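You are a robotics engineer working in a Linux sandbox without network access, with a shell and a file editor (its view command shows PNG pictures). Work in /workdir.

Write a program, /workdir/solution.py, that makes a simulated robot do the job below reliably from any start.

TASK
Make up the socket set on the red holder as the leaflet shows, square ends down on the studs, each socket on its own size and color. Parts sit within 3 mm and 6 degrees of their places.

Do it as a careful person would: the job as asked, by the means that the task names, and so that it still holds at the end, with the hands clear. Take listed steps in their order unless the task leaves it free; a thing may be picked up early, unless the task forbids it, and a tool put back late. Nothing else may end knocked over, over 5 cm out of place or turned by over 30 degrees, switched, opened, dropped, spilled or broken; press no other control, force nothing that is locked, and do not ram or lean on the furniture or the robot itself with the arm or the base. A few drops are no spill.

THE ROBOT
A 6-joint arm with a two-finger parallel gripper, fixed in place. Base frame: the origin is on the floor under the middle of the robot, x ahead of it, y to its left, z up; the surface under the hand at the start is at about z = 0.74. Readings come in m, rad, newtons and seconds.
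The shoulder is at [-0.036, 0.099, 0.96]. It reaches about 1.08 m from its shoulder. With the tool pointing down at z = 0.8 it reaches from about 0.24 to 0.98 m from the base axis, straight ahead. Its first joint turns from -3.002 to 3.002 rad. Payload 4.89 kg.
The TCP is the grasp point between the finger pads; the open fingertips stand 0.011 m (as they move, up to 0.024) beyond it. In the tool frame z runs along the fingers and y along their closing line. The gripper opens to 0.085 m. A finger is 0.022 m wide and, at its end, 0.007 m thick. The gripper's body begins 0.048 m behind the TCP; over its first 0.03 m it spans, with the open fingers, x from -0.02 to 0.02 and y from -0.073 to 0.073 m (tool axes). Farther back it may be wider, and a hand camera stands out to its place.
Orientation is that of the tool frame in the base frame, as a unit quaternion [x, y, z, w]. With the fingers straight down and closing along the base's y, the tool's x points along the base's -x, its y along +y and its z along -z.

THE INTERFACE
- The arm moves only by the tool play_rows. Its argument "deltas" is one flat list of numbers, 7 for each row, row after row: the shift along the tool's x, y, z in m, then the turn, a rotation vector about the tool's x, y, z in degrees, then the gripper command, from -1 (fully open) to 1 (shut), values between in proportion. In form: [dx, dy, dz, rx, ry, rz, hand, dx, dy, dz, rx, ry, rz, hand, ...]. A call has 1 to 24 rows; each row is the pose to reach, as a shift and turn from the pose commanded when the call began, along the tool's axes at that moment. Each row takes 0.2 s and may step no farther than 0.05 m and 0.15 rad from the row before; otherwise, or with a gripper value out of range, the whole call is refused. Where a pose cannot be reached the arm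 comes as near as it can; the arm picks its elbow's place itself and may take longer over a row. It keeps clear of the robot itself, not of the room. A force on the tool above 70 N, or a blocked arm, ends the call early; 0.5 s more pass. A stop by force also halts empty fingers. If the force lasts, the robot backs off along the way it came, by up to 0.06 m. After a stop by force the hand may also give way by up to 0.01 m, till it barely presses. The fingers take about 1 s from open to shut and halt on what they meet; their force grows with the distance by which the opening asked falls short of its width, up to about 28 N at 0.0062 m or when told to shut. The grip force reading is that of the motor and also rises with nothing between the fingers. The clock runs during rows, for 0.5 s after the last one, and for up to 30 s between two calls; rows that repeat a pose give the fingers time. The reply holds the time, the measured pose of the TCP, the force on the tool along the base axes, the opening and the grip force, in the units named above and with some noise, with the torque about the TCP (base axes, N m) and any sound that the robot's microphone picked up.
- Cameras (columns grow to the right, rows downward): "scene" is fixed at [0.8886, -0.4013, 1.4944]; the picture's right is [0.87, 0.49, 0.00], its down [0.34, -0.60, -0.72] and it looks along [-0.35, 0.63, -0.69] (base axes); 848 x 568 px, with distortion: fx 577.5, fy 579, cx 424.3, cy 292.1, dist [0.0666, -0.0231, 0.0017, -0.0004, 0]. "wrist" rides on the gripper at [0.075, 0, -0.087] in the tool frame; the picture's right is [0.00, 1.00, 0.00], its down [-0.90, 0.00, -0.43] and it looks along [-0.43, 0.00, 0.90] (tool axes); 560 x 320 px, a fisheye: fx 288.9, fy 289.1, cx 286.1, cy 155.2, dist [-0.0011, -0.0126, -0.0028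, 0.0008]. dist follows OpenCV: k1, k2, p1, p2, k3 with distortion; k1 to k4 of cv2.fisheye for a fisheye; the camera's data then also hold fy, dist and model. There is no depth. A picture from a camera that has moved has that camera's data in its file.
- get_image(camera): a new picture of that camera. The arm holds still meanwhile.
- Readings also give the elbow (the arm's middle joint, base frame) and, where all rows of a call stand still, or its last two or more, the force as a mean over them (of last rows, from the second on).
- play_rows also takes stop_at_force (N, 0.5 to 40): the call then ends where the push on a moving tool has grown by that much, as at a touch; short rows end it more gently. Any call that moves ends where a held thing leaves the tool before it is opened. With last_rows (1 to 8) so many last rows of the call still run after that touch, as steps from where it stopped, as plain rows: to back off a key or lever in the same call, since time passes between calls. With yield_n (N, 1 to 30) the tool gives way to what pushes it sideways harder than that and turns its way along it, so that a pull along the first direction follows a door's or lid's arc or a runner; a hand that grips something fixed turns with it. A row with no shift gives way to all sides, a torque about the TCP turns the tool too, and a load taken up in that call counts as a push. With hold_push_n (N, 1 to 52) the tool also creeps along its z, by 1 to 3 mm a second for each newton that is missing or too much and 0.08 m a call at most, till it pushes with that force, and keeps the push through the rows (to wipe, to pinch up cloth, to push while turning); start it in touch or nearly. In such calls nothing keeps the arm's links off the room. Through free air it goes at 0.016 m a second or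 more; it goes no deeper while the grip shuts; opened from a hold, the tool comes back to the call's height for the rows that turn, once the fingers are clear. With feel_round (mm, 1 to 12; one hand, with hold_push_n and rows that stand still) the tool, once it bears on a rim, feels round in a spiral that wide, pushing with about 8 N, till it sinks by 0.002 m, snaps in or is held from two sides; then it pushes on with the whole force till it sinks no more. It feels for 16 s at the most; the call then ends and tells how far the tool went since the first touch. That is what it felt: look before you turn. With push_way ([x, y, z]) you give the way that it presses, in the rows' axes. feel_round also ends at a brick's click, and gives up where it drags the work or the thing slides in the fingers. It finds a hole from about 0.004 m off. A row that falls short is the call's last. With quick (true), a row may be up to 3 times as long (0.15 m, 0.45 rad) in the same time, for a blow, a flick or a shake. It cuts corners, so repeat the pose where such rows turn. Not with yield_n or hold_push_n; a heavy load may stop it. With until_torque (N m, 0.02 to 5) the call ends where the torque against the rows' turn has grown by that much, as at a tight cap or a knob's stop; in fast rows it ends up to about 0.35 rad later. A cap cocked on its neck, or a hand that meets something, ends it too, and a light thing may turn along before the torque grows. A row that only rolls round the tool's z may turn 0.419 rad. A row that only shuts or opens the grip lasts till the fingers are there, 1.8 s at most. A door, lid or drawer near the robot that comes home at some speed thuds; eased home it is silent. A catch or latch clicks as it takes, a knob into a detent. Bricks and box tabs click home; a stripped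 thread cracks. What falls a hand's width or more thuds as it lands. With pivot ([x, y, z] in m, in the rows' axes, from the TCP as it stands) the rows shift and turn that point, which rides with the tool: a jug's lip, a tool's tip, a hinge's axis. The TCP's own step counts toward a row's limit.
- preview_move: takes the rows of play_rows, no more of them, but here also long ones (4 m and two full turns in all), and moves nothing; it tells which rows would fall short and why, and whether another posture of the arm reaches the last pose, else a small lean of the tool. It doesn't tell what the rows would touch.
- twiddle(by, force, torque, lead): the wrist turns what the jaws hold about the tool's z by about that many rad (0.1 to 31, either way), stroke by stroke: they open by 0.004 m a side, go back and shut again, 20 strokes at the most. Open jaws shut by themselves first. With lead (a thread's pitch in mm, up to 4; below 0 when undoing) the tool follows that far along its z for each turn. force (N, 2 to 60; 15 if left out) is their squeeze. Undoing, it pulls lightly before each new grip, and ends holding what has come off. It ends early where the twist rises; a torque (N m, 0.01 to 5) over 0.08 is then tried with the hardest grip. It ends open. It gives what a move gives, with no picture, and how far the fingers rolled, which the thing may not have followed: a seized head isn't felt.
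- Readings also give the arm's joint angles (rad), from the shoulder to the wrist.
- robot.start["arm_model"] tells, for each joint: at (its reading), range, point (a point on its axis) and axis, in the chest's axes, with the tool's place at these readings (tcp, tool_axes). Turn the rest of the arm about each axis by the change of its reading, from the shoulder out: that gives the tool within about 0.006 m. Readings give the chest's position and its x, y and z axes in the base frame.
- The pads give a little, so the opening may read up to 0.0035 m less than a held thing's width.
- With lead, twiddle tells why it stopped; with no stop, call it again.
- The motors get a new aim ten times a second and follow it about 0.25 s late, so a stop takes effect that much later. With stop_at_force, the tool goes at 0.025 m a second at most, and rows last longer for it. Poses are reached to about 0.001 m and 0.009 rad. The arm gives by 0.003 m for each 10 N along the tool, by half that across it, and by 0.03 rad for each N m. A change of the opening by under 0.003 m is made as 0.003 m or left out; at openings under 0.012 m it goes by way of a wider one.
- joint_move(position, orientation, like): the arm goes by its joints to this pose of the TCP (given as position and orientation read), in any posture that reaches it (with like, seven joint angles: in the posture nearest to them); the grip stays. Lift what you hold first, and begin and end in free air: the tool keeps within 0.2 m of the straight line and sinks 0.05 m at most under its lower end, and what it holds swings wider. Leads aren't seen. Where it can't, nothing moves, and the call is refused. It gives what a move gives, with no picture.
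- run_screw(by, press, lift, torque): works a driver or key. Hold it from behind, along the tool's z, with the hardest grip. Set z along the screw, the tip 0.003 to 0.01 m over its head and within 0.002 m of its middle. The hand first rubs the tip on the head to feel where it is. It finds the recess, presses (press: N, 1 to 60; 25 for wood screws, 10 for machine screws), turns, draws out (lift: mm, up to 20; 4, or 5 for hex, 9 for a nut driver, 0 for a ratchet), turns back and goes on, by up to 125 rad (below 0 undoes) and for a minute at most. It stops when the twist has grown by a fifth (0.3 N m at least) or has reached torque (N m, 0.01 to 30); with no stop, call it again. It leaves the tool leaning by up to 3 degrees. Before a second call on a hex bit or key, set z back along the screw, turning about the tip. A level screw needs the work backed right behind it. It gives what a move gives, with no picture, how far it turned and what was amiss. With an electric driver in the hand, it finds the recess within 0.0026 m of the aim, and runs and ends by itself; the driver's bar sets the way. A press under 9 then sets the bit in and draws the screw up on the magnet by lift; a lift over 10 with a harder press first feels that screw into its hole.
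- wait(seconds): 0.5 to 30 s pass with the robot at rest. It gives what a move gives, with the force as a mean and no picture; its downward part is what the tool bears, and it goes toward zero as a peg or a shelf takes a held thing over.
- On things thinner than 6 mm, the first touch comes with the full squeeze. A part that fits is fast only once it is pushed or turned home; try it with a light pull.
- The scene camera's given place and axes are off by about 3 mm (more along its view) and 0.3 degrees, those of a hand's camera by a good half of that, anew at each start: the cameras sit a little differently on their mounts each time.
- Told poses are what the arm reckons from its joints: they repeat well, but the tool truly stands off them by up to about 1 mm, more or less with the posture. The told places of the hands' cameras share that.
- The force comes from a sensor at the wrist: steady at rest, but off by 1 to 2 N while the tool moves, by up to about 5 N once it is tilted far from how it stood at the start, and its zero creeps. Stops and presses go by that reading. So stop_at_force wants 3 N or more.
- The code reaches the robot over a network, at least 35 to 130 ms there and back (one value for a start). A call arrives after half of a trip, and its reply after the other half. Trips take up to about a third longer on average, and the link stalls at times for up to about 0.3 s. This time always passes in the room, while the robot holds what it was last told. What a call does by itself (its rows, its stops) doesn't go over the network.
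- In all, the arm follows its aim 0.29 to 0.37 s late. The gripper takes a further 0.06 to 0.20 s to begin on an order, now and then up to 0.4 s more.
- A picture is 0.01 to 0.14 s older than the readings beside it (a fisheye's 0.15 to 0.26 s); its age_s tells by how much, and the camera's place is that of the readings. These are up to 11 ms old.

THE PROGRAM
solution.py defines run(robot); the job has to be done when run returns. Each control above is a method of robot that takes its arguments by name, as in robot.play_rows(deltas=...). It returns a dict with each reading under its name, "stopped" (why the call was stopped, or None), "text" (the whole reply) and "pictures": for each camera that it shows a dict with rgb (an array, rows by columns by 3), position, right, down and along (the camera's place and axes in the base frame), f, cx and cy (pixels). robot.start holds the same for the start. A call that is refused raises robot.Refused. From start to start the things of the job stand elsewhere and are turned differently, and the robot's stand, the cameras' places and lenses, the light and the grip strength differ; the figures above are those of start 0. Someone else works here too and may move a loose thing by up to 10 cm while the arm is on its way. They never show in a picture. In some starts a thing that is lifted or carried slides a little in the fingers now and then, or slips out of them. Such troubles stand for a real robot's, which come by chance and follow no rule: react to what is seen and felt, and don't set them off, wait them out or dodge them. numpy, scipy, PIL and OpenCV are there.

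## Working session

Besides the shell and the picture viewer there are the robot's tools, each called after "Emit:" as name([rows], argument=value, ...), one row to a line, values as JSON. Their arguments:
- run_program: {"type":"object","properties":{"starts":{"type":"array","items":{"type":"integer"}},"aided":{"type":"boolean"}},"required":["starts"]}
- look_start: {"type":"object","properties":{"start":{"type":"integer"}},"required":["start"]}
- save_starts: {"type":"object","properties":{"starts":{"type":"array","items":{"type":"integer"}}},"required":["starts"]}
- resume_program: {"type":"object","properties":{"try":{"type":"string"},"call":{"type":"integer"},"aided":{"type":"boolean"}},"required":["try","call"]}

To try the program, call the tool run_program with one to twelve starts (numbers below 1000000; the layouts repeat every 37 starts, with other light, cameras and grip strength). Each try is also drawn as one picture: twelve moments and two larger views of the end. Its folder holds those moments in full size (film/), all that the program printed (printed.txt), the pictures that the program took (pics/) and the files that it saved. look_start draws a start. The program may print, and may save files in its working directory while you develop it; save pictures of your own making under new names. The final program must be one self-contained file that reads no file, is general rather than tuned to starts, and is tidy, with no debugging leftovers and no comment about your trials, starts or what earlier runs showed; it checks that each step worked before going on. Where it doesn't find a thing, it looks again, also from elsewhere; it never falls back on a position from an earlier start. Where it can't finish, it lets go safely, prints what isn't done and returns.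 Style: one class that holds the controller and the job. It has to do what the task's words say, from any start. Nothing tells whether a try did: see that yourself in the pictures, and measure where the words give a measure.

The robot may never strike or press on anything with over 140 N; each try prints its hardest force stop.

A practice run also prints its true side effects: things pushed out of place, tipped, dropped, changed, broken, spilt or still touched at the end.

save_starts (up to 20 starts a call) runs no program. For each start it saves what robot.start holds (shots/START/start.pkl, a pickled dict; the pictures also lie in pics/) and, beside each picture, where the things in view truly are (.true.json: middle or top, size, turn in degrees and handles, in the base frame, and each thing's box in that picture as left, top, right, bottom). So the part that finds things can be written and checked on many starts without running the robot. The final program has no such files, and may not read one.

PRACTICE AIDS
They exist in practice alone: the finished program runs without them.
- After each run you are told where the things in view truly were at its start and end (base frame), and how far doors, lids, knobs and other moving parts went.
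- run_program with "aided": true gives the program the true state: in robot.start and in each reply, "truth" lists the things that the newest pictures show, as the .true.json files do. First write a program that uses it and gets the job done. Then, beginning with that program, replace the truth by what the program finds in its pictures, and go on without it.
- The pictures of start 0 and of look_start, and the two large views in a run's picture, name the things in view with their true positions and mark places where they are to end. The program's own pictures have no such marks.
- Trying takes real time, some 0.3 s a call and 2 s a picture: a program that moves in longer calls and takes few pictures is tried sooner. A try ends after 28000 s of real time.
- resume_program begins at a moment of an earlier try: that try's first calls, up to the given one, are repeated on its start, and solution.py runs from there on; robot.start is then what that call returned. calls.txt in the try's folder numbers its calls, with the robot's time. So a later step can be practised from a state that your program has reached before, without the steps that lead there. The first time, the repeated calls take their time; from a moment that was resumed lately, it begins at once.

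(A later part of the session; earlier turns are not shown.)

```bash
cd /workdir && cat src/70_handle.py
```

```text
    # ---- Planning a grip ----

    @staticmethod
    def grip_places(part):
        """Where a part can be gripped, each as (point, width, whether by its ends); the usual place first."""
        axis = part.turn[:, 2]
        if part.kind == "ratchet":
            return [(part.foot + part.turn @ (BALANCE + off, 0, HANDLE_HEIGHT), part.width, False)
                    for off in (0, -0.015, 0.015)]
        usual = part.grip_height if axis[2] > 0.97 else min(part.grip_height, 0.6 * part.height)
        places = [(part.foot + axis * usual, part.width, False)]
        for low, high, radius in part.profile[np.diff(part.profile[:, :2])[:, 0] > 0.02]:
            places += [(part.foot + axis * height, 2 * radius, False)
                       for height in np.linspace(low + 0.007, high - 0.007, 2 + int((high - low) / 0.025))]
        if abs(axis[2]) < 0.6:
            places += [(middle_of(part) + unit(np.cross(axis, UP)) * off, part.height, True) for off in (0, -0.007, 0.007)]
        return places

    @staticmethod
    def grip_rolls(part):
        """The rolls about a part's length at which to grip it. The ratchet's handle twists unless held by its flats."""
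        if part.kind != "ratchet":
            return span(30, 15) * DEG if is_lying(part) else [0]
        roll = roll_of(part)
        flats = wrap(roll - 30 * DEG, 60 * DEG) + span(60, 60) * DEG
        return [roll] * int(abs(roll) < 2 * DEG) + [flat for flat in flats if abs(flat) < 45 * DEG]

    def grasps(self, part, tilt, roll=0.0, place=None, skew=None):
        """The grips on a part at one tilt and one roll about its length, each with the way it then sits in the hand.

        With a skew the grip is a tight and shallow one, for where room is short; it turns the part by that angle.
        """
        point, width, by_ends = place or self.grip_places(part)[0]
        gap, depth = (PICK_GAP, 0.012) if skew is None else (RELEASE_GAP + 0.0135 * abs(skew), 0.008)
        foot, turn = point + spun(skew or 0) @ (part.foot - point), spun(skew or 0) @ part.turn
        spine = spine_of(imagined(part, foot, turn))
        if is_lying(part):
            yaws = bearing_of(spine) + (np.array([0, 1]) + by_ends / 2) * np.pi
        else:
            yaws = bearing_of(turn[:, 0]) + np.arange(0, 360, 5) * DEG
        grasps, tip = [], fingertip(width)
        lowest = max(heights_of(part)[0], TABLE, point[2] - (min(part.radius, depth) if is_lying(part) else 1)) + 0.0032
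        for yaw in yaws:
            axes = tool_axes((yaw, tilt, 0))
            closing = spine * np.sign(axes[:, 1] @ spine) if by_ends else unit(axes[:, 1] - spine * (axes[:, 1] @ spine))
            axes = turned(spine * roll) @ least_turn(axes[:, 1], closing) @ axes
            if part.kind == "ratchet":
                width = ACROSS_FLATS if abs(axes[:, 1] @ turn[:, 1]) < 0.97 else part.width
            pose = np.r_[point - axes[:, 2] * (tip - part.grip_depth), tool_angles(axes)]
            corner = pose[2] + tip * axes[2, 2] - 0.011 * abs(axes[2, 0])
            pose += way_out(pose) * max(lowest - corner, 0)
            grasps.append(Record(part=part, pose=pose, width=width, gap=gap, foot=(foot - pose[:3]) @ axes,
                                 turn=axes.T @ turn, upright=tool_angles(turn.T @ axes)))
        return grasps

    @staticmethod
    def placing(hold, point, yaws, slant=None, anchor=(0, 0, 0)):
        """Tool poses that bring a point of the held part to a place; upright, unless a (tilt, roll) is given."""
        yaws = np.asarray(yaws, float)[..., None]
        angles = np.concatenate([yaws, 0 * yaws + (hold.upright[1:] if slant is None else slant)], -1)
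        return np.concatenate([point - tool_axes(angles) @ (hold.foot + hold.turn @ anchor), angles], -1)

    def shaft_clearance(self, poses, hold, gap, least=-1):
        """The room that the hand, open round a part, has on its way in to poses; roughly, where it is under the least."""
        poses, opening = np.reshape(poses, (-1, 6)), min(hold.width + 2 * gap, FULL_OPENING)
        rooms = self.clearance(poses, opening, hold.part)
        roomy = poses[rooms >= least, None]
        way = way_out(roomy) * np.array([0, 0.012, 0.03, 0.03, 0.03])[:, None] + np.outer((0, 0, 0, 0.025, 0.06), RISE)
        rooms[rooms >= least] = self.clearance(roomy + way, opening, hold.part).min(-1)
        return rooms

    def grip_rooms(self, grasps, least):
        """The room on the way in to each of some grips of one kind."""
        return self.shaft_clearance([grasp.pose for grasp in grasps], grasps[0], grasps[0].gap, least) if grasps else []

    @staticmethod
    def twists(part):
        """The turns about a seat at which a part's square may drop in: the likely ones, and all in their order."""
        likely = {"ratchet": [0], "deep": [0, 5, -5, -10, 10],
                  "short": [0, 4, -4, -29, -34, -25, 29, 34, 25]}.get(part.kind, [])
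        sweep = [] if part.kind == "ratchet" else [*range(0, 46, 5), *range(-5, -46, -5)]
        return np.array(likely or sweep) * DEG, np.array(likely + sweep) * DEG

    def seat_yaws(self, hold):
        """The tool's yaws at which the held part's square lines up with the holder's."""
        return self.holder[3] + hold.upright[0] + np.arange(1 if hold.part.kind == "ratchet" else 4) * np.pi / 2

    def plan_fitting(self, part, least):
        """The best grip that takes a part straight to its seat, and the tool's yaw there; or None."""
        ratchet = part.kind == "ratchet"
        if not (ratchet or part.turn[2, 2] > 0.97):
            return None
        seat, best = to_world(self.holder, part.seat), (-np.inf, None)
        window = span(np.abs(self.twists(part)[0]).max(), 5 * DEG)
        rolls = self.grip_rolls(part)
        for tilt, roll in sorted(((tilt, roll) for tilt in span(24, 8) * DEG for roll in rolls),
                                 key=lambda slant: np.abs(slant).sum()):
            if best[0] > 0.005 - 0.02 * abs(tilt) - 0.005 * abs(roll):
                break
            grasps = [grasp for grasp in self.grasps(part, tilt, roll) if np.abs(grasp.upright[1:]).max() < 50 * DEG]
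            picking = self.grip_rooms(grasps, least)
            if max(picking, default=-1) < least:
                continue
            circle = self.holder[3] + np.arange(72) * 5 * DEG
            for index, (grasp, room) in enumerate(zip(grasps, picking)):
                if index == 0 or ratchet:
                    placing = self.shaft_clearance(self.placing(grasp, seat, circle), grasp, 0, least - 0.001)
                for yaw in self.seat_yaws(grasp):
                    steps = np.round((yaw + window - circle[0]) / (5 * DEG)).astype(int) % 72
                    tightest = min(room, placing[steps].min() + 0.001)
                    pick, place = self.unwound(grasp.pose), self.unwound(self.placing(grasp, seat, yaw))
                    score = (min(tightest, 0.009) - 0.02 * abs(tilt) - 0.005 * max(abs(roll), abs(grasp.upright[2]))
                             - 0.0004 * (abs(pick[3] - self.pose[3]) + abs(place[3] - pick[3])))
                    if tightest >= least and score > best[0]:
                        best = score, (grasp, yaw)
        return best[1]

    def free_spots(self, part, near):
        """Places on the table, well within reach, with room all round; the best and nearest to a point first."""
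        spots = to_world(np.r_[self.holder[:3], self.bench()[3]], lattice(span(0.45, 0.015), span(0.24, 0.015)).reshape(-1, 3))
        room = np.minimum(*(self.gaps(spots + UP * height, part, 0.1) for height in (0.005, 0.05)))
        reach = np.linalg.norm(spots[:, :2] - self.shoulder[:2], axis=1)
        usable = self.on_table(spots, 0.01) & (room > part.radius + 0.02) & (reach > 0.42) & (reach < 0.86)
        cost = (np.linalg.norm(spots - near, axis=1) + 8 * (0.1 - room) + 2 * np.maximum(reach - 0.75, 0)
                + 0.1 * ~self.on_table(spots, 0.04))
        chosen = []
        for spot in spots[usable][np.argsort(cost[usable])]:
            if len(chosen) < 14 and all(np.linalg.norm(spot - other) > 0.035 for other in chosen):
                chosen.append(spot)
        return chosen

    def can_stand(self, part):
        """Whether the hand can get at a lying part at the slant from which it is stood up."""
        return any(min(self.grip_rooms([self.grasps(part, way * tilt * DEG)[index] for tilt in (36, 48)], 0)) > LEAST_ROOM
                   for index, way in ((0, -1), (1, 1)))

    def plan_resting(self, hold):
        """A pose that lays the held ratchet on its rest by a flat of its handle, more upright than it lay there; or None."""
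        part = hold.part
        middle = to_world(self.rest, (part.middle[0] - REST_AT, 0, ON_REST + HANDLE_HEIGHT))
        for roll in np.array([0, 60, -60, 120, -120]) * DEG:
            rested = imagined(part, *poses_along(part, middle, heading(self.rest[3]), roll))
            if part.foot is not None and np.linalg.norm(middle_of(part) - middle) < 0.008 and (
                    spine_of(part) @ spine_of(rested) > 0.99 and abs(roll) > abs(roll_of(part)) - 10 * DEG):
                break
            axes = rested.turn @ hold.turn.T
            pose = np.r_[rested.foot - axes @ hold.foot, tool_angles(axes)]
            if axes[2, 2] < -0.65 and self.shaft_clearance(pose, hold, RELEASE_GAP)[0] > 0:
                return pose
        return None

    def plan_putting(self, hold, pose, spots, lay):
        """A clear pose that stands the held part on one of some spots, or lays it there; or None."""
        part, slant, yaws = hold.part, hold.upright[1:], pose[3] + span(180, 10)[1:] * DEG
        if part.kind == "ratchet" and self.rest is not None and not self.is_rest_tipped():
            return self.plan_resting(hold)
        if lay:
            axes = tool_axes(pose[3:])
            spine = axes @ spine_of(imagined(part, hold.foot, hold.turn))
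            level = unit(spine * (1, 1, 0)) if abs(spine[2]) < 0.97 else heading(pose[3]) * np.sign(pose[4] * spine[2])
            slant = tool_angles(least_turn(spine, level) @ axes)[1:]
        for spot in spots if abs(slant[0]) < STEEPEST and abs(slant[1]) < 45 * DEG else ():
            poses = (self.placing(hold, spot + UP * part.radius, yaws, slant, part.middle) if lay
                     else self.placing(hold, spot, yaws))
            rooms = self.shaft_clearance(poses, hold, hold.gap, LEAST_ROOM)
            turns = np.abs(self.unwound(poses)[:, 3] - self.unwound(pose)[3])
            for index in np.argsort(0.001 * turns - np.minimum(rooms, 0.006)):
                axes = tool_axes(poses[index, 3:])
                copy = imagined(part, poses[index, :3] + axes @ hold.foot, axes @ hold.turn)
                if (rooms[index] >= LEAST_ROOM and self.gaps(skin_of(copy), part).min() > 0.015
                        and (not lay or self.on_table(skin_of(copy)[::5]).all() and self.can_stand(copy))):
                    return poses[index]
        return None

    def plan_moving(self, part, least, away_from=None):
        """A grip on a part and a pose that stands it on a free spot, or failing that lays it there; or None."""
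        spots = [spot for spot in self.free_spots(part, middle_of(part))
                 if away_from is None or np.linalg.norm(spot - away_from) > 0.12]
        ratchet, lying, places = part.kind == "ratchet", is_lying(part), self.grip_places(part)
        lay = bool(lying or part.turn[2, 2] < 0)
        manners = [(False, places[0], None)] * (not ratchet) + [(True, places[0], None)] * lay + [
            (lay, place, skew * DEG) for skew in ((0, 12, -12, 24, -24) if lying and not ratchet else (0,)) for place in places]
        for lay, place, skew in manners:
            options = []
            for roll in [0] if place[2] else self.grip_rolls(part):
                grasps = [grasp for tilt in span(60, 6 if lying else 12) * DEG if lying or not lay or abs(tilt) > np.pi / 2 - STEEPEST
                          for grasp in self.grasps(part, tilt, roll, place, skew)
                          if lay or np.abs(grasp.upright[1:]).max() < STEEPEST]
                for grasp, room in zip(grasps, self.grip_rooms(grasps, least)):
                    slant = max(abs(grasp.pose[4]), 0 if lay else abs(grasp.upright[1])) + abs(roll)
                    if room >= least:
                        options.append((min(room, 0.006) - 0.008 * slant - 0.05 * ratchet * grasp.turn[2, 2]
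                                        - 0.0004 * abs(self.unwound(grasp.pose)[3] - self.pose[3]), grasp))
            for _, grasp in sorted(options, key=lambda option: -option[0])[:6]:
                pose = self.plan_putting(grasp, grasp.pose, spots, lay)
                if pose is not None:
                    return grasp, pose
        return None

    # ---- Handling ----

    def carrying(self, pose):
        """A pose raised so that the held part clears the studs."""
        axes = tool_axes(pose[3:])
        lowest = heights_of(imagined(self.held.part, pose[:3] + axes @ self.held.foot, axes @ self.held.turn))[0]
        return pose + RISE * max(CARRY_HEIGHT - lowest, 0.02)

    def above(self, part, pose, width):
        """The pose on the way out from a grip at which the fingertips are just clear of the part's top."""
        axes = tool_axes(pose[3:])
        tip = pose[2] + fingertip(width) * axes[2, 2] - 0.011 * abs(axes[2, 0])
        return pose + way_out(pose) * max(heights_of(part)[1] + 0.007 - tip, 0.005)

    def pick(self, grasp):
        """Grips a part and lifts it."""
        part, pose = grasp.part, self.unwound(grasp.pose)
        near = self.above(part, pose, grasp.width)
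        self.opening = min(grasp.width + 2 * grasp.gap, FULL_OPENING)
        self.travel(near + RISE * 0.012)
        if not self.creep(pose, force=10):
            raise Trouble(f"the fingers met something on their way to the {part.name}")
        self.set_fingers(0.0)
        width = self.reply["gripper_width"]
        self.note("grip", part.name, width)
        if abs(width - grasp.width) > (0.0012 if part.kind == "ratchet" else 0.003):
            self.let_go(part, max(width, grasp.width), grasp.gap)
            if width < 0.005 or part.kind != "ratchet":
                self.doubt(part, empty=width < 0.005)
            raise Trouble(f"the fingers shut to {width / MM:.1f} mm on the {part.name}")
        grasp.foot = grasp.foot + (pose[:3] - self.measured()[0]) @ tool_axes(pose[3:]) * (1, 0, 1)
        self.held, part.foot, part.seated, part.searches, part.ruled_out = grasp, None, False, 0, []
        self.glide(self.pose + RISE * 0.012, speed=0.1)

    def let_go(self, part, width, gap):
        """Opens the fingers a little and draws them off a part."""
        self.held = None
        self.set_fingers(min(width + 2 * gap, FULL_OPENING))
        clear = self.above(part, self.pose, self.opening)
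        self.glide(clear, self.clear_above(clear, opening=FULL_OPENING), speed=0.1)

    def put(self, pose):
        """Lowers the held part till the table or the rest takes it, and lets go."""
        hold, part, pose = self.held, self.held.part, self.unwound(pose)
        self.travel(self.carrying(pose))
        self.creep(pose - RISE * 0.008, force=4)
        self.creep(self.pose + RISE * 0.0005)
        there = self.carried()
        if is_upright(there):
            there.turn = spun(bearing_of(there.turn[:, 0]))
            there.foot[2] = self.holder[2] + ON_REST * (part.kind == "ratchet")
        self.adopt(part, there)
        part.set_down = is_upright(part) and part.kind != "ratchet"
        self.let_go(part, hold.width, RELEASE_GAP if part.kind == "ratchet" else hold.gap)

    def is_rest_tipped(self):
        return self.rest is not None and abs(self.rest[4]) > DEG

    def stand_rest(self):
        """Tips the ratchet's rest back onto its base, by a push with the shut fingers against its upper edge."""
        self.opening, way = 0.0, self.rest[3] + self.rest[4]
        start = self.rest[:3] - heading(way) * 0.025 + UP * (0.01 + fingertip(0))
        poses = self.unwound([np.r_[start, way + turn, 0, 0] for turn in (0, np.pi)])
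        pose = poses[self.clearance(poses).argmax()]
        if route := self.route(pose + RISE * 0.02):
            self.travel(pose, route)
            if self.creep(pose, force=10):
                self.creep(pose + np.r_[heading(way), 0, 0, 0] * 0.028, force=10)
            self.glide(self.clear_above(self.pose + RISE * 0.05, opening=FULL_OPENING), speed=0.1)
            self.find_rest(self.views_round(self.rest[:3], 0.27, 4))

    def press(self, yaw, offset):
        """Presses the held part towards a point off its seat, and gives the height over the seat at which it stays."""
        seat = self.held.part.seat
        self.creep(self.placing(self.held, to_world(self.holder, seat + offset), yaw))
        height = self.carried().foot[2] - self.holder[2] - seat[2]
        self.note("press", round(height / MM, 1), np.round(offset / MM, 1), round((yaw - self.yaw0) / DEG),
                  self.reply["wrist_torque"][2], np.round(self.reply["contact_force"], 1))
        return height

    def is_caught(self, yaw, offset):
        """Whether the held part's square has caught: it then resists a twist either way, or the ratchet a shove."""
        felt = []
        for way in (1, -1):
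            if self.held.part.kind == "ratchet":
                self.press(yaw, offset + (way * 0.003, 0, 0))
                felt.append(self.reply["contact_force"] @ heading(self.holder[3]) / 5)
            else:
                self.press(yaw + way * 8 * DEG, offset)
                felt.append(self.reply["wrist_torque"][2] / 0.1)
        self.note("caught?", self.held.part.kind, felt[1] - felt[0])
        return felt[1] - felt[0] > 1

    def trials(self, yaw):
        """The yaws and the shifts off its seat at which to try the held part, as far as the hand has room."""
        hold = self.held
        if hold.part.kind == "ratchet":
            return [(yaw, heading(angle) * radius) for radius, count in ((0, 1), (0.0025, 6), (0.0048, 11))
                    for angle in np.arange(count) * 2 * np.pi / count]
        twists = self.twists(hold.part)[1]
        rooms = self.clearance(self.placing(hold, to_world(self.holder, hold.part.seat), yaw + twists),
                               hold.width, spare=0)
        return [(yaw + twist, 0 * UP) for twist in twists
                if not twist or rooms[(twists * twist >= 0) & (np.abs(twists) <= abs(twist))].min() > 0]

    def seat(self, yaw):
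        """Carries the held part to its seat, feels for where its square drops in, and pushes it home."""
        hold, part = self.held, self.held.part
        self.travel(self.carrying(self.placing(hold, to_world(self.holder, part.seat), yaw)))
        self.check_holder(self.prepare([self.look()])[0])
        seat = to_world(self.holder, part.seat)
        yaw = self.yaw0 = self.unwound(self.placing(hold, seat, yaw + min(wrap(self.seat_yaws(hold) - yaw), key=abs)))[3]
        self.travel(self.carrying(self.placing(hold, seat, yaw)))
        ratchet, unloaded, drift = part.kind == "ratchet", np.array(self.reply["contact_force"]), np.zeros(3)
        rise = 0.0 if ratchet else 0.006
        for count, (yaw, shift) in enumerate(self.trials(yaw)):
            height = self.press(yaw, shift + drift + UP * rise)
            stopped = height > rise + 0.002
            if not ratchet:
                push = (self.reply["contact_force"] - unloaded) @ spun(self.holder[3])
                drift = np.clip(drift + push * (GIVE, GIVE, 0), -0.002, 0.002)
            if (count == 0 or not stopped) and self.is_caught(yaw, shift + drift + UP * (height + 0.004 * stopped)):
                for _ in range(3):
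                    rise = height - 0.007
                    height = self.press(yaw, shift + drift + UP * rise)
                    if height > rise + 0.0045:
                        break
                part.seated = True
                self.set_holder(self.holder)
                return self.let_go(part, hold.width, RELEASE_GAP)
            if count == 0 or not stopped:
                rise = height - 0.0055
        raise Trouble(f"the {part.name} did not go onto its seat")
```

```bash
cd /workdir && cat src/80_job.py src/50_parts.py
```

```text
    # ---- The job ----

    def note(self, *words):
        pass

    def fit(self, part):
        """One step towards getting a part onto its seat: there directly, or else to a better place first."""
        if self.is_rest_tipped():
            self.stand_rest()
        self.inspect(part)
        for least in (LEAST_ROOM, 0, -0.003):
            if plan := self.plan_fitting(part, least):
                self.pick(plan[0])
                return self.seat(plan[1])
            plan = None if part.set_down else self.plan_moving(part, least)
            for other in sorted(self.placed(part), key=lambda other: np.linalg.norm(middle_of(other) - middle_of(part))):
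                if not (plan or least < LEAST_ROOM or other.seated or other.set_down or other.kind == "ratchet"
                        or np.linalg.norm(middle_of(other) - middle_of(part)) > 0.09):
                    self.inspect(other)
                    plan = self.plan_moving(other, least, middle_of(part))
            if plan:
                self.pick(plan[0])
                return self.put(plan[1])
        part.set_down = False
        self.doubt(part)
        raise Trouble(f"there is no room to grip the {part.name}")

    def recover(self, height=0.135):
        """Leaves the hand empty and above the parts. What it holds goes to a free spot, or else straight down."""
        for attempt in range(4):
            try:
                self.take_measured_pose()
                self.set_fingers(self.opening)
                if self.held:
                    self.glide(self.carrying(self.pose), speed=0.06)
                    part, there = self.held.part, middle_of(self.carried())
                    spots = self.free_spots(part, there)
                    for lay in (False, True) if attempt < 2 else ():
                        pose = self.held and self.plan_putting(self.held, self.pose, spots, lay)
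                        if pose is not None:
                            self.put(pose)
                if self.held:
                    self.creep(self.pose - RISE * (heights_of(self.carried())[0] - TABLE), force=4)
                    there, width = self.carried(), self.held.width
                    self.lose(self.held.part, middle_of(there))
                    self.let_go(there, width, RELEASE_GAP)
                out = self.pose + way_out(self.pose) * 0.02
                top = self.within_reach(np.r_[out[:2], max(out[2], TABLE + height), out[3:]])
                return self.glide(out, self.clear_above(top, opening=FULL_OPENING), speed=0.1)
            except (Trouble, self.robot.Refused) as trouble:
                self.note("TROUBLE in recover", trouble)

    def make_up(self, step):
        """Seats the parts of one step of the leaflet, and looks whether they sit."""
        checked = False
        while True:
            lost = [part for part in self.parts if part.foot is None and part.searches < 3]
            waiting = [part for part in self.placed() if not part.seated and part.misses < 12
                       and any(part is other for other in step)]
            seated = [part for part in step if part.seated]
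            try:
                if lost:
                    self.seek(lost[0])
                elif waiting:
                    part, checked = min(waiting, key=lambda part: part.misses // 4), False
                    part.misses += 1
                    self.fit(part)
                elif checked or not seated:
                    return
                else:
                    checked = True
                    self.check_seats(seated)
            except (Trouble, self.robot.Refused) as trouble:
                self.note("TROUBLE", trouble)
                self.recover()

    def work(self):
        try:
            self.survey(self.find_bench())
            for step in self.steps + [self.parts]:
                self.make_up(step)
            if self.is_rest_tipped():
                self.stand_rest()
        except (Trouble, self.robot.Refused) as trouble:
            print(f"Stopped: {trouble}.")
        self.recover(height=0.24)
        missing = [part.name for part in self.parts if not part.seated]
        missing += ["the ratchet's rest lies on its side"] * int(self.is_rest_tipped())
        print(f"Not done: {', '.join(missing)}." if missing else "The socket set is made up.")


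def run(robot):
    SocketSet(robot).work()

    @staticmethod
    def adopt(part, found):
        part.foot, part.turn, part.score = found.foot, found.turn, found.score

    def doubt(self, part, empty=True):
        """Rules out the pose of a part that could not be gripped in it, or its whole place, unless it was plain to see."""
        if part.score < SURE:
            part.ruled_out.append((imagined(part, part.foot, part.turn), empty))
            self.lose(part, middle_of(part) if part.last_place is None else part.last_place)

    @staticmethod
    def lose(part, place):
        part.foot, part.seated, part.set_down, part.last_place = None, False, False, place

    def views_round(self, point, distance, count, turn=0.0):
        """Pictures of a point from evenly spread sides."""
        self.opening = FULL_OPENING
        yaws = sorted(self.unwound(np.r_[point, self.bench()[3] + turn + index * 2 * np.pi / count, 0, 0])[3]
                      for index in range(count))
        yaws = yaws if abs(yaws[0] - self.pose[3]) < abs(yaws[-1] - self.pose[3]) else yaws[::-1]
        return [self.look_at(point, yaw, distance, tilt=0, floor=0.14) for yaw in yaws]

    def close_views(self, part, floor=0.1):
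        """Close pictures of a part from different sides."""
        self.opening = FULL_OPENING
        shots = ((-0.05, 0.2), (-0.05, 0.2), (0.04, 0.24)) if part.kind == "ratchet" else ((0, 0.18), (0, 0.18))
        return [self.look_at(middle_of(part) + UP * 0.004 + spine_of(part) * along, self.pose[3], distance, part=part,
                             floor=floor, unlike=[self.pose[3]] * (index > 0))
                for index, (along, distance) in enumerate(shots)]

    def survey(self, views):
        """Finds the parts as they stand at the start, the easiest first."""
        for side in (-1, 1):
            views = views + self.views_round(to_world(self.bench(), (side * 0.34, 0.02, 0.02)), 0.33, 4)
        for part in sorted(self.parts, key=lambda part: {"ratchet": 1, "adapter": 3, "extension": 4}.get(
                part.kind, 2 * (part.size == len(HUES) - 1))):
            reach = (0.35, 0.3) if part.kind == "ratchet" else (0.6, 0.33)
            found = self.candidates(part, views, self.holder, reach, fallen=False)
            self.note("survey", part.name, [round(copy.score, 2) for copy in found])
            if found and found[0].score > PRESENT - 0.05:
                self.adopt(part, found[0])
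                if part.kind == "ratchet":
                    self.rest = np.r_[part.foot + spine_of(part) * REST_AT - UP * ON_REST, bearing_of(spine_of(part)), 0]
        points = [*to_world(self.holder, lattice(PLATE[0] * np.array([-1, 1]), PLATE[1] * np.array([-1, 1])).reshape(-1, 3))]
        self.table = cv2.convexHull(np.float32(points + [middle_of(part) for part in self.placed()])[:, :2].copy())

    def review(self, views, without=None):
        """Checks that the loose parts which views show are still where they were."""
        for part in self.placed(without):
            if not part.seated and likeness(part, part.foot, part.turn, self.prepare(views, part), 0.002)[0] < GONE:
                found = self.refine(part, views)
                self.note("review", part.name, found.score)
                if found.score > PRESENT:
                    self.adopt(part, found)
                elif found.score < UNSEEN + 0.05:
                    self.lose(part, middle_of(part))

    def inspect(self, part):
        """Measures a part's pose from close by, and checks its neighbours on the way."""
        views = self.prepare(self.close_views(part), part)
        found = self.refine(part, views)
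        if np.linalg.norm(middle_of(found) - middle_of(part)) > 0.003:
            found = self.refine(found, views)
        if part.kind == "ratchet" and not is_upright(part):
            found = self.best_near(found, views)
        self.note("inspect", found.score, (middle_of(found) - middle_of(part)) / MM)
        if found.score < PRESENT:
            self.lose(part, middle_of(part))
            raise Trouble(f"the {part.name} is no longer where it was")
        if part.size is not None and is_upright(found):
            found.turn = spun(read_yaw(found, views))
        self.adopt(part, found)
        known = len(self.placed())
        self.review(views, part)
        if len(self.placed()) < known:
            raise Trouble(f"a neighbour of the {part.name} is no longer where it was")

    def shows_seated(self, part, views):
        """Whether views show a part right down on its seat."""
        seat, rises = to_world(self.holder, part.seat), np.arange(-4, 18) * MM
        self.prepare(views, part)
        for view in views if part.kind == "adapter" else ():
            black_disc = rod_corners((seat - UP * 0.001, UP, 0.0005, DISC_RADII[-1] + 0.0015))
            cv2.fillConvexPoly(view.depth, hull_of(project(view, black_disc)), 0)
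        scores = likeness(part, seat + UP * rises[:, None], spun(self.holder[3]), views)
        self.note("seated?", part.name, rises[scores.argmax()] / MM, scores.max(), scores[rises < 0.0035].max())
        return scores[rises < 0.0035].max() > max(PRESENT - 0.09 * (part.kind == "adapter"), scores.max() - 0.05)

    def find_rest(self, views):
        """Brings the pose of the ratchet's rest up to date, upright or on its side, by the wood that it explains."""
        woods = [(wood_match(view.tones) - 0.3) * view.free for view in self.prepare(views)]

        def explained(rest):
            total, boxes = 0, np.array([box_corners(box) for box in rest_boxes(rest)])
            for view, wood in zip(views, woods):
                mask = np.zeros(wood.shape, np.uint8)
                for corners in project(view, boxes):
                    cv2.fillConvexPoly(mask, hull_of(corners), 1)
                total += cv2.mean(wood, mask)[0] * cv2.countNonZero(mask)
            return total

        trials, best = np.random.default_rng(0).normal(size=(80, 5)) * (1, 1, 0, 10, 0), (1000, self.rest)
        for roll in np.array([0, 90, -90]) * DEG:
            rest = np.r_[self.rest[:2], self.holder[2] + REST[0, 2] * abs(np.sin(roll)), self.rest[3], roll]
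            for spread in (0.02, 0.01, 0.005, 0.003, 0.0015):
                rest = np.mean(sorted([rest, *(rest + trials * spread)], key=explained)[-4:], 0)
            self.note("rest", rest, explained(rest))
            best = max(best, (explained(rest) * (0.95 if roll else 1), rest), key=lambda option: option[0])
        self.rest = best[1]

    def searches(self, part):
        """Ever wider sets of pictures in which to search for a part, each with the stretch that it covers."""
        if part.last_place is not None:
            place = np.r_[part.last_place[:2], TABLE + 0.02]
            yield self.views_round(place, 0.27, 4, part.searches * 0.6), place, (0.17, 0.17)
        for places, distance, count in ((((-0.34, 0), (0, 0), (0.34, 0)), 0.33, 4),
                                        (((-0.45, 0), (-0.22, 0.1), (-0.15, -0.15), (0, 0.13), (0.15, -0.15),
                                          (0.22, 0.1), (0.45, 0)), 0.25, 3)):
            yield [view for place in places for view in self.views_round(
                to_world(self.bench(), (*place, 0.02)), distance, count, 0.8 * part.searches)], self.holder, (0.64, 0.36)

    def seek(self, part):
        """Searches for a part that has been moved or has fallen, looking closely at each likely place."""
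        part.searches += 1
        pictures, checked = [], []
        for views, centre, reach in self.searches(part):
            pictures += views
            self.fit_holder(views)
            if part.kind == "ratchet" and self.rest is not None:
                self.find_rest(views)
            self.review(views)
            at_seat = imagined(part, to_world(self.holder, part.seat), spun(self.holder[3]))
            if self.shows_seated(part, views) and self.shows_seated(part, self.close_views(at_seat, floor=0.125)):
                part.seated = True
                return self.set_holder(self.holder)
            found = self.candidates(part, views, centre, reach, fallen=True)[:4]
            for index, copy in enumerate(found):
                self.note("candidate", copy.score, middle_of(copy), copy.turn[:, 2])
                if copy.score < PRESENT - 0.07 or any(is_near(copy, other) for other in found[:index]):
                    continue
                earlier = [other for other in checked if is_near(copy, other)]
                try:
                    pictures += [] if earlier else self.close_views(copy, floor=0.125)
                except Trouble:
                    continue
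                near = [view for view in pictures if np.linalg.norm(view.position - middle_of(copy)) < 0.33]
                best = self.best_near(copy, near)
                self.note("checked", best.score, middle_of(best), best.turn[:, 2])
                if best.score > SURE:
                    return self.adopt(part, best)
                checked = [other for other in checked if not is_near(copy, other)] + [best]
        if checked and (best := max(checked, key=lambda copy: copy.score)).score > PRESENT:
            self.adopt(part, best)
        else:
            part.ruled_out = []

    def check_seats(self, parts):
        """Looks whether parts are on their seats; those that are not count as lost."""
        self.opening = FULL_OPENING
        along = np.array([part.seat[0] for part in parts])
        views = [self.look_at(to_world(self.holder, (x, 0, 0.04)), self.holder[3] + np.pi / 2, 0.27, 20 * DEG, floor=0.125)
                 for x in (-0.12, 0.0, 0.13) if np.abs(along - x).min() < 0.08]
        self.fit_holder(views)
        for part in parts:
            if not (self.shows_seated(part, views) or self.shows_seated(part, views + self.close_views(part, 0.125))):
                self.lose(part, middle_of(part))
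```

```bash
cd /workdir && cat src/40_holder.py src/45_score.py; sed -n 165,190p src/10_body.py; sed -n 1,50p src/15_cues.py
```

```text
    # ---- The holder and the leaflet ----

    @staticmethod
    def redness(view):
        rgb = cv2.GaussianBlur(view.rgb, (0, 0), 0.8)
        return np.clip(((rgb[..., 0] - rgb[..., 1:].max(-1)) / (rgb.sum(-1) + 25) - 0.1) / 0.15, 0, 1)

    @staticmethod
    def holder_pattern(points, blur):
        """How red the holder and its surroundings are at points in its axes."""
        inside = (PLATE[:2] - np.abs(points[..., :2])).min(-1)
        marks = [(x, y, radius) for x, radius in zip(STUD_X, [0.008, 0.008, *DISC_RADII[2:]])
                 for y in (DEEP_ROW, SHORT_ROW)]
        marks += [(*BOSS[:2], 0.015), (*CRADLE[:2], 0.012)] + [(x, y, 0.004) for x, y, _ in NUMERALS]
        for x, y, radius in marks:
            inside = np.minimum(inside, np.hypot(points[..., 0] - x, points[..., 1] - y) - radius)
        return np.clip(0.5 + inside / blur, 0, 1).astype(np.float32)

    def match_holder(self, views, centre, reach, yaws, step):
        """The holder's best fitting frame within reach of a point, and how well it fits (up to 1)."""
        ground = lattice(span(reach + 0.24, step), span(reach + 0.24, step), TABLE + PLATE[2]) + (*centre[:2], 0)
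        red = seen = 0
        for view in views:
            pixels = project(view, ground)
            weight = sample(view.free, pixels)
            red, seen = red + sample(self.redness(view), pixels) * weight, seen + weight
        red, seen = red / np.maximum(seen, 1), np.minimum(seen, 1)
        patch, best = lattice(span(0.24, step), span(0.24, step)), (-1, None)
        for yaw in yaws:
            local = patch @ spun(yaw)
            window = (np.abs(local[..., :2]) < PLATE[:2] + 0.025).all(-1).astype(np.float32)
            pattern = self.holder_pattern(local, 2 * step) * window
            n, r, rr, p, pp, rp = (cv2.matchTemplate(image, kernel, cv2.TM_CCORR) for image, kernel in (
                (seen, window), (red, window), (red * red, window), (seen, pattern), (seen, pattern ** 2),
                (red, pattern)))
            n = np.maximum(n, 0.4 * window.sum())
            score = (rp - r * p / n) / np.sqrt(np.maximum((rr - r * r / n) * (pp - p * p / n), 0) + 0.002 * n * n)
            score *= np.minimum(n / (0.7 * window.sum()), 1)
            row, column = np.unravel_index(score.argmax(), score.shape)
            if score.max() > best[0]:
                best = score.max(), np.r_[ground[row + len(patch) // 2, column + len(patch) // 2, :2], TABLE, yaw]
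        return best[1], best[0]

    def search_holder(self, views, centre, reach):
        """Finds the holder, turned any way, to a few millimetres. Gives None where it is not in view."""
        frame, _ = self.match_holder(views, centre, reach, np.arange(0, 360, 6) * DEG, 0.005)
        yaws = frame[3] + np.r_[span(5, 1), 180 + span(5, 1)] * DEG
        frame, score = self.match_holder(views, frame, 0.03, yaws, 0.002)
        return frame if score > 0.55 else None

    def find_numerals(self, view, frame):
        """The holder's white numerals that a view shows clear on red: their indices and pixels."""
        patch = lattice(span(0.0115, 0.00025), np.arange(-28, 27) * 0.00025)
        indices, pixels = [], []
        for index, numeral in enumerate(NUMERALS):
            middle = numeral
            if sample(view.free, project(view, to_world(frame, middle + patch[::6, ::6]))).min() < 1:
                continue
            for _ in range(4):
                rgb = sample(view.rgb, project(view, to_world(frame, middle + patch)))
                low, high = np.percentile(rgb[..., 1], (30, 95))
                ink = np.clip((rgb[..., 1] - low) / (high - low + 1e-6) - 0.2, 0, 1) + 1e-9
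                middle = middle + np.tensordot(ink, patch, 2) / ink.sum()
            border = np.concatenate([rgb[0], rgb[-1], rgb[:, 0], rgb[:, -1]])
            red = (border[:, 0] > 1.6 * border[:, 1] + 4).mean()
            if red > 0.96 and high > 2 * low + 10 and np.linalg.norm(middle - numeral) < 0.006:
                indices.append(index)
                pixels.append(project(view, to_world(frame, middle)))
        return indices, np.reshape(pixels, (-1, 2))

    def fit_holder(self, views):
        """Brings the holder's frame up to date from its numerals. Tells whether enough of them agreed."""
        frame = self.holder
        for _ in range(2):
            found = [(view, *self.find_numerals(view, frame)) for view in views]
            if sum(len(indices) for _, indices, _ in found) < 2:
                return False

            def misses(change):
                moved = frame + (change[0], change[1], 0, change[2])
                return np.concatenate([(project(view, to_world(moved, NUMERALS[indices])) - pixels).ravel()
                                       for view, indices, pixels in found])

            change = least_squares(lambda x: np.r_[misses(x) / 0.3, x / (0.004, 0.004, 0.02)], np.zeros(3),
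                                   loss="soft_l1", x_scale=0.001).x
            errors = np.linalg.norm(misses(change).reshape(-1, 2), axis=1)
            frame = frame + (change[0], change[1], 0, change[2])
        agreeing = (errors < 0.8).sum()
        if agreeing < max(0.6 * len(errors), 2 if np.linalg.norm(frame - self.holder) < 0.004 else 3):
            return False
        self.set_holder(frame)
        return True

    def set_holder(self, frame):
        self.holder = frame
        for part in self.parts:
            if part.seated:
                part.foot, part.turn = to_world(frame, part.seat), spun(frame[3])

    def check_holder(self, view):
        """Makes sure by its numerals, or else its border, that the holder is where it was; finds it anew if not."""
        if self.fit_holder([view]):
            return
        outward = heading(np.arange(120) * 3 * DEG) * PLATE
        border = outward / np.abs(outward / PLATE).max(-1, keepdims=True)
        normals = np.where(np.abs(border) > PLATE - 1e-6, np.sign(border), 0) * 0.004
        red = self.redness(view)
        (inner, top, foot), seen = zip(*((sample(red, pixels), seen) for pixels, seen, _ in (
            sighted(view, to_world(self.holder, points))
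            for points in (border - normals + UP * PLATE[2], border + normals + UP * PLATE[2], border + normals))))
        seen = np.min(seen, 0) > 0
        self.note("border", seen.sum(), (inner - np.minimum(top, foot) > 0.4)[seen].mean())
        if seen.sum() < 6 or (inner - np.minimum(top, foot) > 0.4)[seen].mean() < 0.7:
            self.find_holder_again()

    def find_holder_again(self):
        self.glide(self.clear_above(np.r_[self.pose[:2], max(self.pose[2], TABLE + 0.16), self.pose[3:]]), speed=0.1)
        before, views = self.holder, []
        for side in (-1, 1):
            views.append(self.look_at(to_world(before, (side * 0.06, -0.02, 0)), self.pose[3], 0.32, 0, floor=0.18))
        if not self.fit_holder(views):
            frame = self.search_holder(views, before, 0.15)
            if frame is None:
                raise Trouble("the holder was not found again")
            self.set_holder(frame)
            self.fit_holder(views)
        if np.abs(wrap(self.holder - before)).max() > 0.02:
            raise Trouble("the holder has been moved")

    def calibrate(self, views):
        """Finds how the hand camera sits on its mount, from the numerals seen from several sides."""
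        found = [(view, *self.find_numerals(view, self.holder)) for view in views]
        if sum(len(indices) >= 3 for _, indices, _ in found) < 3:
            return False

        def misses(values):
            errors = []
            for view, indices, pixels in found:
                self.place_camera(view, values[4:])
                errors.append((project(view, to_world(self.holder + values[:4], NUMERALS[indices])) - pixels).ravel())
            return np.r_[np.concatenate(errors) / 0.25, values[2] / 0.0005, values[4:7] / 0.002, values[7:] / 0.004]

        values = least_squares(misses, np.zeros(10), loss="soft_l1", x_scale=0.001).x
        errors = misses(values)
        self.holder, self.mount = self.holder + values[:4], values[4:]
        return np.median(np.abs(errors)) < 2

    def bench(self):
        """A frame at the holder with x along the bench and y away from the robot."""
        away = (self.holder[:2] - self.shoulder[:2]) @ heading(self.holder[3] + np.pi / 2)[:2] > 0
        return np.r_[self.holder[:2], TABLE, self.holder[3] + (0 if away else np.pi)]

    def find_leaflet(self, views):
        """Finds the leaflet by its dark red pictures on a white board. Tells whether it did."""
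        board = lattice(span(0.2, 0.01), np.arange(0.01, 0.29, 0.01)).reshape(-1, 3)
        inside = np.max([np.min([board[:, 0] - left, right - board[:, 0], board[:, 1] - low, high - board[:, 1]], 0)
                         for left, right, low, high in LEAFLET_PANELS], 0)
        pattern = np.clip(0.5 + inside / 0.012, 0, 1)
        layers = [cv2.GaussianBlur(np.dstack([self.redness(view), view.grey / np.percentile(view.grey, 97),
                                              view.free]), (0, 0), 2) for view in views]

        def scores(frames):
            points = frames[:, None, :3] + board @ np.array([leaflet_axes(frame).T for frame in frames])
            total = weights = 0
            for view, layer in zip(views, layers):
                red, light, free = np.moveaxis(sample(layer, project(view, points)), -1, 0)
                fit = correlation(red, pattern, free) - correlation(light, pattern, free)
                total, weights = total + fit / 2 * free.mean(-1), weights + free.mean(-1)
            return total / np.maximum(weights, 0.8)

        best = to_world(self.bench(), (0, 0.24, 0)).tolist() + [self.bench()[3]]
        for along, across, step, turn in ((0.33, 0.15, 0.015, 18), (0.02, 0.02, 0.004, 6), (0.004, 0.004, 0.002, 1.5)):
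            places = to_world(best, lattice(span(along, step), span(across, step)).reshape(-1, 3))
            frames = [np.column_stack([places, np.full(len(places), best[3] + yaw)])
                      for yaw in span(turn, turn / 3) * DEG]
            fits = np.concatenate([scores(group) for group in frames])
            best = np.vstack(frames)[fits.argmax()]
        if fits.max() > 0.55:
            self.leaflet = best
        return fits.max() > 0.55

    def find_bench(self):
        """Finds the holder and the leaflet, and calibrates the hand camera over the holder."""
        views = [self.view_of(self.robot.start["pictures"]["scene"], False)]
        for bearing in (30, -15, 75, None):
            self.holder = self.search_holder(views, (0.5, 0.2), 0.6)
            if self.holder is not None and self.find_leaflet(views):
                break
            if bearing is None:
                raise Trouble("the holder and the leaflet were not found")
            self.glide(np.r_[self.pose[:2], 1.12, self.pose[3:]], self.unwound(np.r_[
                self.shoulder + heading(bearing * DEG) * 0.5 + UP * 0.16, bearing * DEG, 15 * DEG, 0]))
            views = [view for view in views if view.on_hand] + [self.look(), self.look("scene")]
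        for turn in (0, 45 * DEG):
            bench = self.bench()
            yaws = bench[3] + turn + np.array([0, 90, 180, 270]) * DEG
            views = [self.look_at(to_world(bench, (0, 0, 0.01)), yaw, 0.26, tilt=5 * DEG, floor=0.14)
                     for yaw in sorted(yaws, key=lambda yaw: self.unwound(np.r_[bench[:3], yaw, 0, 0])[3])]
            frame = self.search_holder(views[-2:], self.holder, 0.15)
            if frame is not None:
                self.holder = frame
                if self.calibrate(views):
                    self.find_leaflet(views)
                    return views
        raise Trouble("the holder's numerals could not be made out")

    # ---- Finding the parts ----

    def prepare(self, views, part=None):
        """Adds to views their colours relative to the table's, and the depth of the solids that may hide a part.

        A part without a band could be taken for things that look like it, so what lies before those counts as hidden.
        """
        shapes = [(rod_corners(rod), other.black) for other in self.placed(part) for rod in rods(other)]
        shapes += [(box_corners(box), False) for box in rest_boxes(self.rest) if part and part.kind != "ratchet"]
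        strip = lattice((0, 0.1), np.linspace(0, 1, 6)).reshape(-1, 3)
        shapes += [(self.leaflet[:3] + (strip + (left, 0, 0)) * (*LEAFLET_SIZE, 0) @ leaflet_axes(self.leaflet).T, True)
                   for left in np.linspace(-0.5, 0.4, 10)]
        for view in views:
            if not hasattr(view, "tones"):
                pixels = project(view, to_world(self.bench(), lattice(span(0.5, 0.01), span(0.2, 0.01))))
                rgb = sample(view.rgb, pixels)[sample(view.free, pixels) > 0.99]
                plain = rgb[(np.ptp(rgb, axis=1) < 0.3 * rgb.mean(1)) & (rgb.mean(1) > 35)]
                table = np.median(plain if len(plain) > 30 else view.rgb[view.free > 0], 0)
                view.tones = cv2.GaussianBlur(view.rgb / np.float32(table), (0, 0), 0.6)
            view.depth = np.full(view.free.shape, 9, np.float32)
            distances = [np.linalg.norm(corners - view.position, axis=1).mean() for corners, _ in shapes]
            for index in np.argsort(distances)[::-1]:
                corners, dark = shapes[index]
                if (unit(corners - view.position) @ view.axes[2]).min() > 0.2:
                    hull = hull_of(project(view, corners))
                    alike = part and part.size is None and (dark or not part.black)
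                    cv2.fillConvexPoly(view.depth, hull, 0 if alike else distances[index])
                    if alike:
                        cv2.polylines(view.depth, [hull], True, 0, 5)
            view.depth *= view.free
        return views

    def resting_places(self, part, centre, reach, fallen):
        """Groups of (middles, ways) in which a part could stand, or else lie, within reach of a point."""
        ratchet = part.kind == "ratchet"
        radius, step = (HANDLE[-1, 2], 0.006) if ratchet else (part.radius, 0.004)
        ground = to_world(np.r_[centre[:2], self.holder[2], self.bench()[3]],
                          lattice(span(reach[0] + part.length / 2, step), span(reach[1] + part.length / 2, step)))
        inner = (np.abs((ground - centre[:3]) @ spun(self.bench()[3]))[..., :2] <= reach).all(-1)
        floor = np.full(ground.shape[:2], 1.0, np.float32)
        for level in np.arange(0, 0.055 if fallen else 0.001, 0.0025):
            unknown = floor == 1
            free = self.gaps(ground[unknown] + UP * (radius + level), part, radius) > radius - 0.002
            floor[unknown] = np.where(free, level, 1)
        floor[(floor > 0) & (box_distance(ground, self.leaflet_boxes()[0]) < radius + 0.04)] = 1
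        standing = (ground + UP * (floor[..., None] + part.length / 2))[inner & (floor < 0.03)]
        groups = [] if ratchet else [(standing, way + 0 * standing) for way in (UP, -UP)[:1 + fallen]]
        if not (fallen or ratchet):
            return groups
        along = np.linspace(-1, 1, 3 + int(part.length / 0.015)) * (part.length / 2 - 0.8 * radius)
        slopes = np.array([0, 1, -1, 2, -2, 3, -3, 4, -4] if fallen else [0]) * min(0.011 / part.length, 0.25)
        inner &= floor < 1
        cells, middles, ways = np.indices(floor.shape)[::-1].transpose(1, 2, 0)[inner], [], []
        for yaw in np.arange(0, 360, 4 if ratchet else 10 if part.length > 0.05 else 15) * DEG:
            floors = 1 - sample(1 - floor, cells[:, None] + np.round(along[:, None] * heading(yaw)[:2] / step))
            if ratchet:
                floors[:, 0] += 0.01
            needs = (floors[:, None] - slopes[:, None] * along).max(-1)
            height, slope = needs.min(-1), slopes[needs.argmin(-1)]
            rests = height < 0.06
            height = height + radius if fallen else 0 * height + ON_REST + HANDLE_HEIGHT
            middles.append((ground[inner] + UP * height[:, None])[rests])
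            ways.append(unit(heading(yaw + self.bench()[3]) + UP * slope[rests, None]))
        return groups + [(np.vstack(middles), np.vstack(ways))]

    def refine(self, part, views, reach=0.004):
        """A copy of a part in the pose near its own that views suggest, with its likeness as its score.

        One that lies is taken to have settled on the table, the plate or the rest where that fits nearly as well.
        """

        def sinking(points):
            return -np.minimum(self.gaps(points, part, 0), points[..., 2] - self.holder[2]).min(-1)

        def rolling(copy):
            return [spine_of(copy)] * (part.size is None and not part.black)

        ratchet, level = part.kind == "ratchet", abs(part.turn[2, 2]) > 0.9999
        if ratchet and level and abs(part.foot[2] - self.holder[2] - ON_REST) < 0.0005:
            return polish(part, views, np.eye(3)[:2], UP, reach)
        if level and not ratchet:
            if heights_of(part)[0] < self.holder[2] + 0.001:
                return polish(part, views, np.eye(3)[:2], rolling(part), reach)
            return polish(part, views, np.eye(3), rolling(part), reach, sinking)
        free = polish(part, views, np.eye(3), [*part.turn.T[int(ratchet):2 + ratchet], *rolling(part)], reach, sinking)
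        middle, spine = middle_of(free), spine_of(free)
        floor = self.holder[2] + PLATE[2] * (np.abs((middle - self.holder[:3]) @ spun(self.holder[3])) < PLATE)[:2].all()
        if ratchet and abs(middle[2] - self.holder[2] - ON_REST - HANDLE_HEIGHT) < 0.004 and floor == self.holder[2]:
            rested = polish(imagined(part, *poses_along(
                part, np.r_[middle[:2], floor + ON_REST + HANDLE_HEIGHT], unit(spine * (1, 1, 0)),
                roll_of(free) - wrap(roll_of(free), 60 * DEG))), views, np.eye(3)[:2], UP, reach)
        elif abs(spine[2]) < 0.45 and heights_of(free)[0] < floor + 0.008:
            rested = settled(free, floor)
            rested = polish(rested, views, np.eye(3)[:2], [UP, *rolling(rested)], reach)
        else:
            return free
        return rested if sinking(skin_of(rested)) < 0.003 and rested.score > free.score - 0.07 else free

    def rolled(self, part, middle, way, views, fallen):
        """Copies of a part along a line at the likeliest rolls about it. A fallen ratchet's handle is fitted first."""
        rolls, slides = np.arange(0, 90 if part.kind == "extension" else 1, 15) * DEG, [0]
        if part.kind == "ratchet" and fallen:
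            handle = imagined(part, *poses_along(part, middle, way), whole=False)
            handle = polish(handle, views, np.eye(3), handle.turn.T[1:], 0.007)
            middle, way, rolls, slides = middle_of(handle), spine_of(handle), span(180, 10)[1:] * DEG, span(0.012, 0.003)
        poses = [poses_along(part, middle + way * slide, way, roll) for roll in rolls for slide in slides]
        scores = likeness(part, *zip(*poses), views, 0.0025)
        best = poses[scores.argmax()]
        other = poses[(scores * [np.trace(turn.T @ best[1]) < 2.6 for _, turn in poses]).argmax()]
        return [imagined(part, *pose) for pose in (best, other)[:1 + (len(slides) > 1)]]

    def candidates(self, part, views, centre, reach, fallen):
        """Copies of a part in the poses that views suggest near a point, the likeliest first."""
        found, rough = [], imagined(part, None, None, whole=not fallen)
        self.prepare(views, part)
        for middles, ways in self.resting_places(part, centre, reach, fallen):
            if not len(middles):
                continue
            lying = abs(ways[0, 2]) < 0.99
            best = np.argsort(-hunch(part, middles, ways, views))[:16000 if lying and fallen else 4000]
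            middles, ways = middles[best], ways[best]
            scores = likeness(rough, *poses_along(part, middles, ways), views, 0.004 if lying else 0.003)
            for _ in range(5 if lying else 2):
                index = scores.argmax()
                found += [self.refine(copy, views, 0.006 if lying and part.kind != "ratchet" else 0.004)
                          for copy in self.rolled(part, middles[index], ways[index], views, fallen)]
                scores[(np.linalg.norm(middles - middles[index], axis=1) < 0.012) & (ways @ ways[index] > 0.8)] = 0
        for wrong, empty in part.ruled_out:
            found = [copy for copy in found
                     if not (is_near(copy, wrong) and (empty or spine_of(copy) @ spine_of(wrong) > 0.9))]
        return sorted(found, key=lambda copy: -copy.score)

    def best_near(self, part, views):
        """A copy of a part in the likeliest pose of any kind round about its own."""
        rivals = self.candidates(part, views, middle_of(part), (0.016, 0.016), fallen=True)
        return max(rivals + [self.refine(part, views)], key=lambda rival: rival.score)

def rest_boxes(rest):
    """The base and the posts of the ratchet's rest, given by its frame and its roll."""
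    if rest is None:
        return []
    axes = spun(rest[3]) @ turned((rest[4], 0, 0))
    return [(rest[:3] + axes @ (x, 0, half[2]), axes, half) for x, *half in REST]


def leaflet_axes(frame):
    """The board's axes as matrix columns: to the right, up the board and out of its face."""
    right, back = heading(frame[3]), heading(frame[3] + np.pi / 2)
    slant = back * np.sin(LEAFLET_LEAN) + UP * np.cos(LEAFLET_LEAN)
    return np.stack([right, slant, np.cross(right, slant)], -1)


class Trouble(Exception):
    """A step did not work out."""


def darkness(tones):
    return np.clip((0.22 - brightest(tones)) / 0.1, 0, 1)


def metal_match(tones):
    return np.clip((tones.min(-1) / (brightest(tones) + 1e-3) - 0.15) / 0.25, 0, 1) * (1 - darkness(tones))


def plain_metal(tones):
    return np.clip((tones.min(-1) / (brightest(tones) + 1e-3) - 0.45) / 0.25, 0, 1) * (1 - darkness(tones))


def hsv(tones):
    return np.moveaxis(cv2.cvtColor(np.float32(tones).reshape(1, -1, 3), cv2.COLOR_RGB2HSV).reshape(tones.shape), -1, 0)


def wood_match(tones):
    hue, saturation, _ = hsv(tones)
    return np.clip(2 - np.abs(hue - WOOD) / 10, 0, 1) * np.clip((saturation - 0.13) / 0.1, 0, 1)


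def colour_match(tones, size):
    """How much tones look like the band of a size."""
    hue, saturation, value = hsv(tones)
    if HUES[size] is None:
        return np.clip((0.3 - saturation) / 0.12, 0, 1) * np.clip((value - 0.25) / 0.2, 0, 1)
    slack = (7, 7, 12, 30, 16, 16)[size]
    return (np.clip(2 - np.abs(wrap(hue - HUES[size], 360)) / slack, 0, 1)
            * np.clip((saturation - 0.25) / 0.3, 0, 1) * np.clip((value - 0.08) / 0.08, 0, 1))


def sighted(view, points):
    """The pixels of points, whether nothing known hides them, and the pixels to a metre there."""
    pixels, offset = project(view, points), points - view.position
    distance = np.sqrt(np.einsum("...i,...i", offset, offset))
    return pixels, np.float32(sample(view.depth, pixels) > distance), view.focal[0] / distance


def edge_cue(view, lines, within, slack, soft=0.08, dark=False):
    """How sharply a view changes across lines of points that go round other points: (strength, weight).

    soft is the contrast that counts half. With dark, only a change from dark inside to light outside
    counts; otherwise any does, as far as it does not go on outside like a shadow's.
    """
    pixels, seen, scale = sighted(view, lines)
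    run, middle = np.diff(pixels, axis=1), (pixels[:, 1:] + pixels[:, :-1]) / 2
    length = np.hypot(run[..., 0], run[..., 1]) + 1e-6
    step = run[..., ::-1] * (-1, 1) * (np.maximum(slack * scale[:, 1:], 1.1) / length)[..., None]
```

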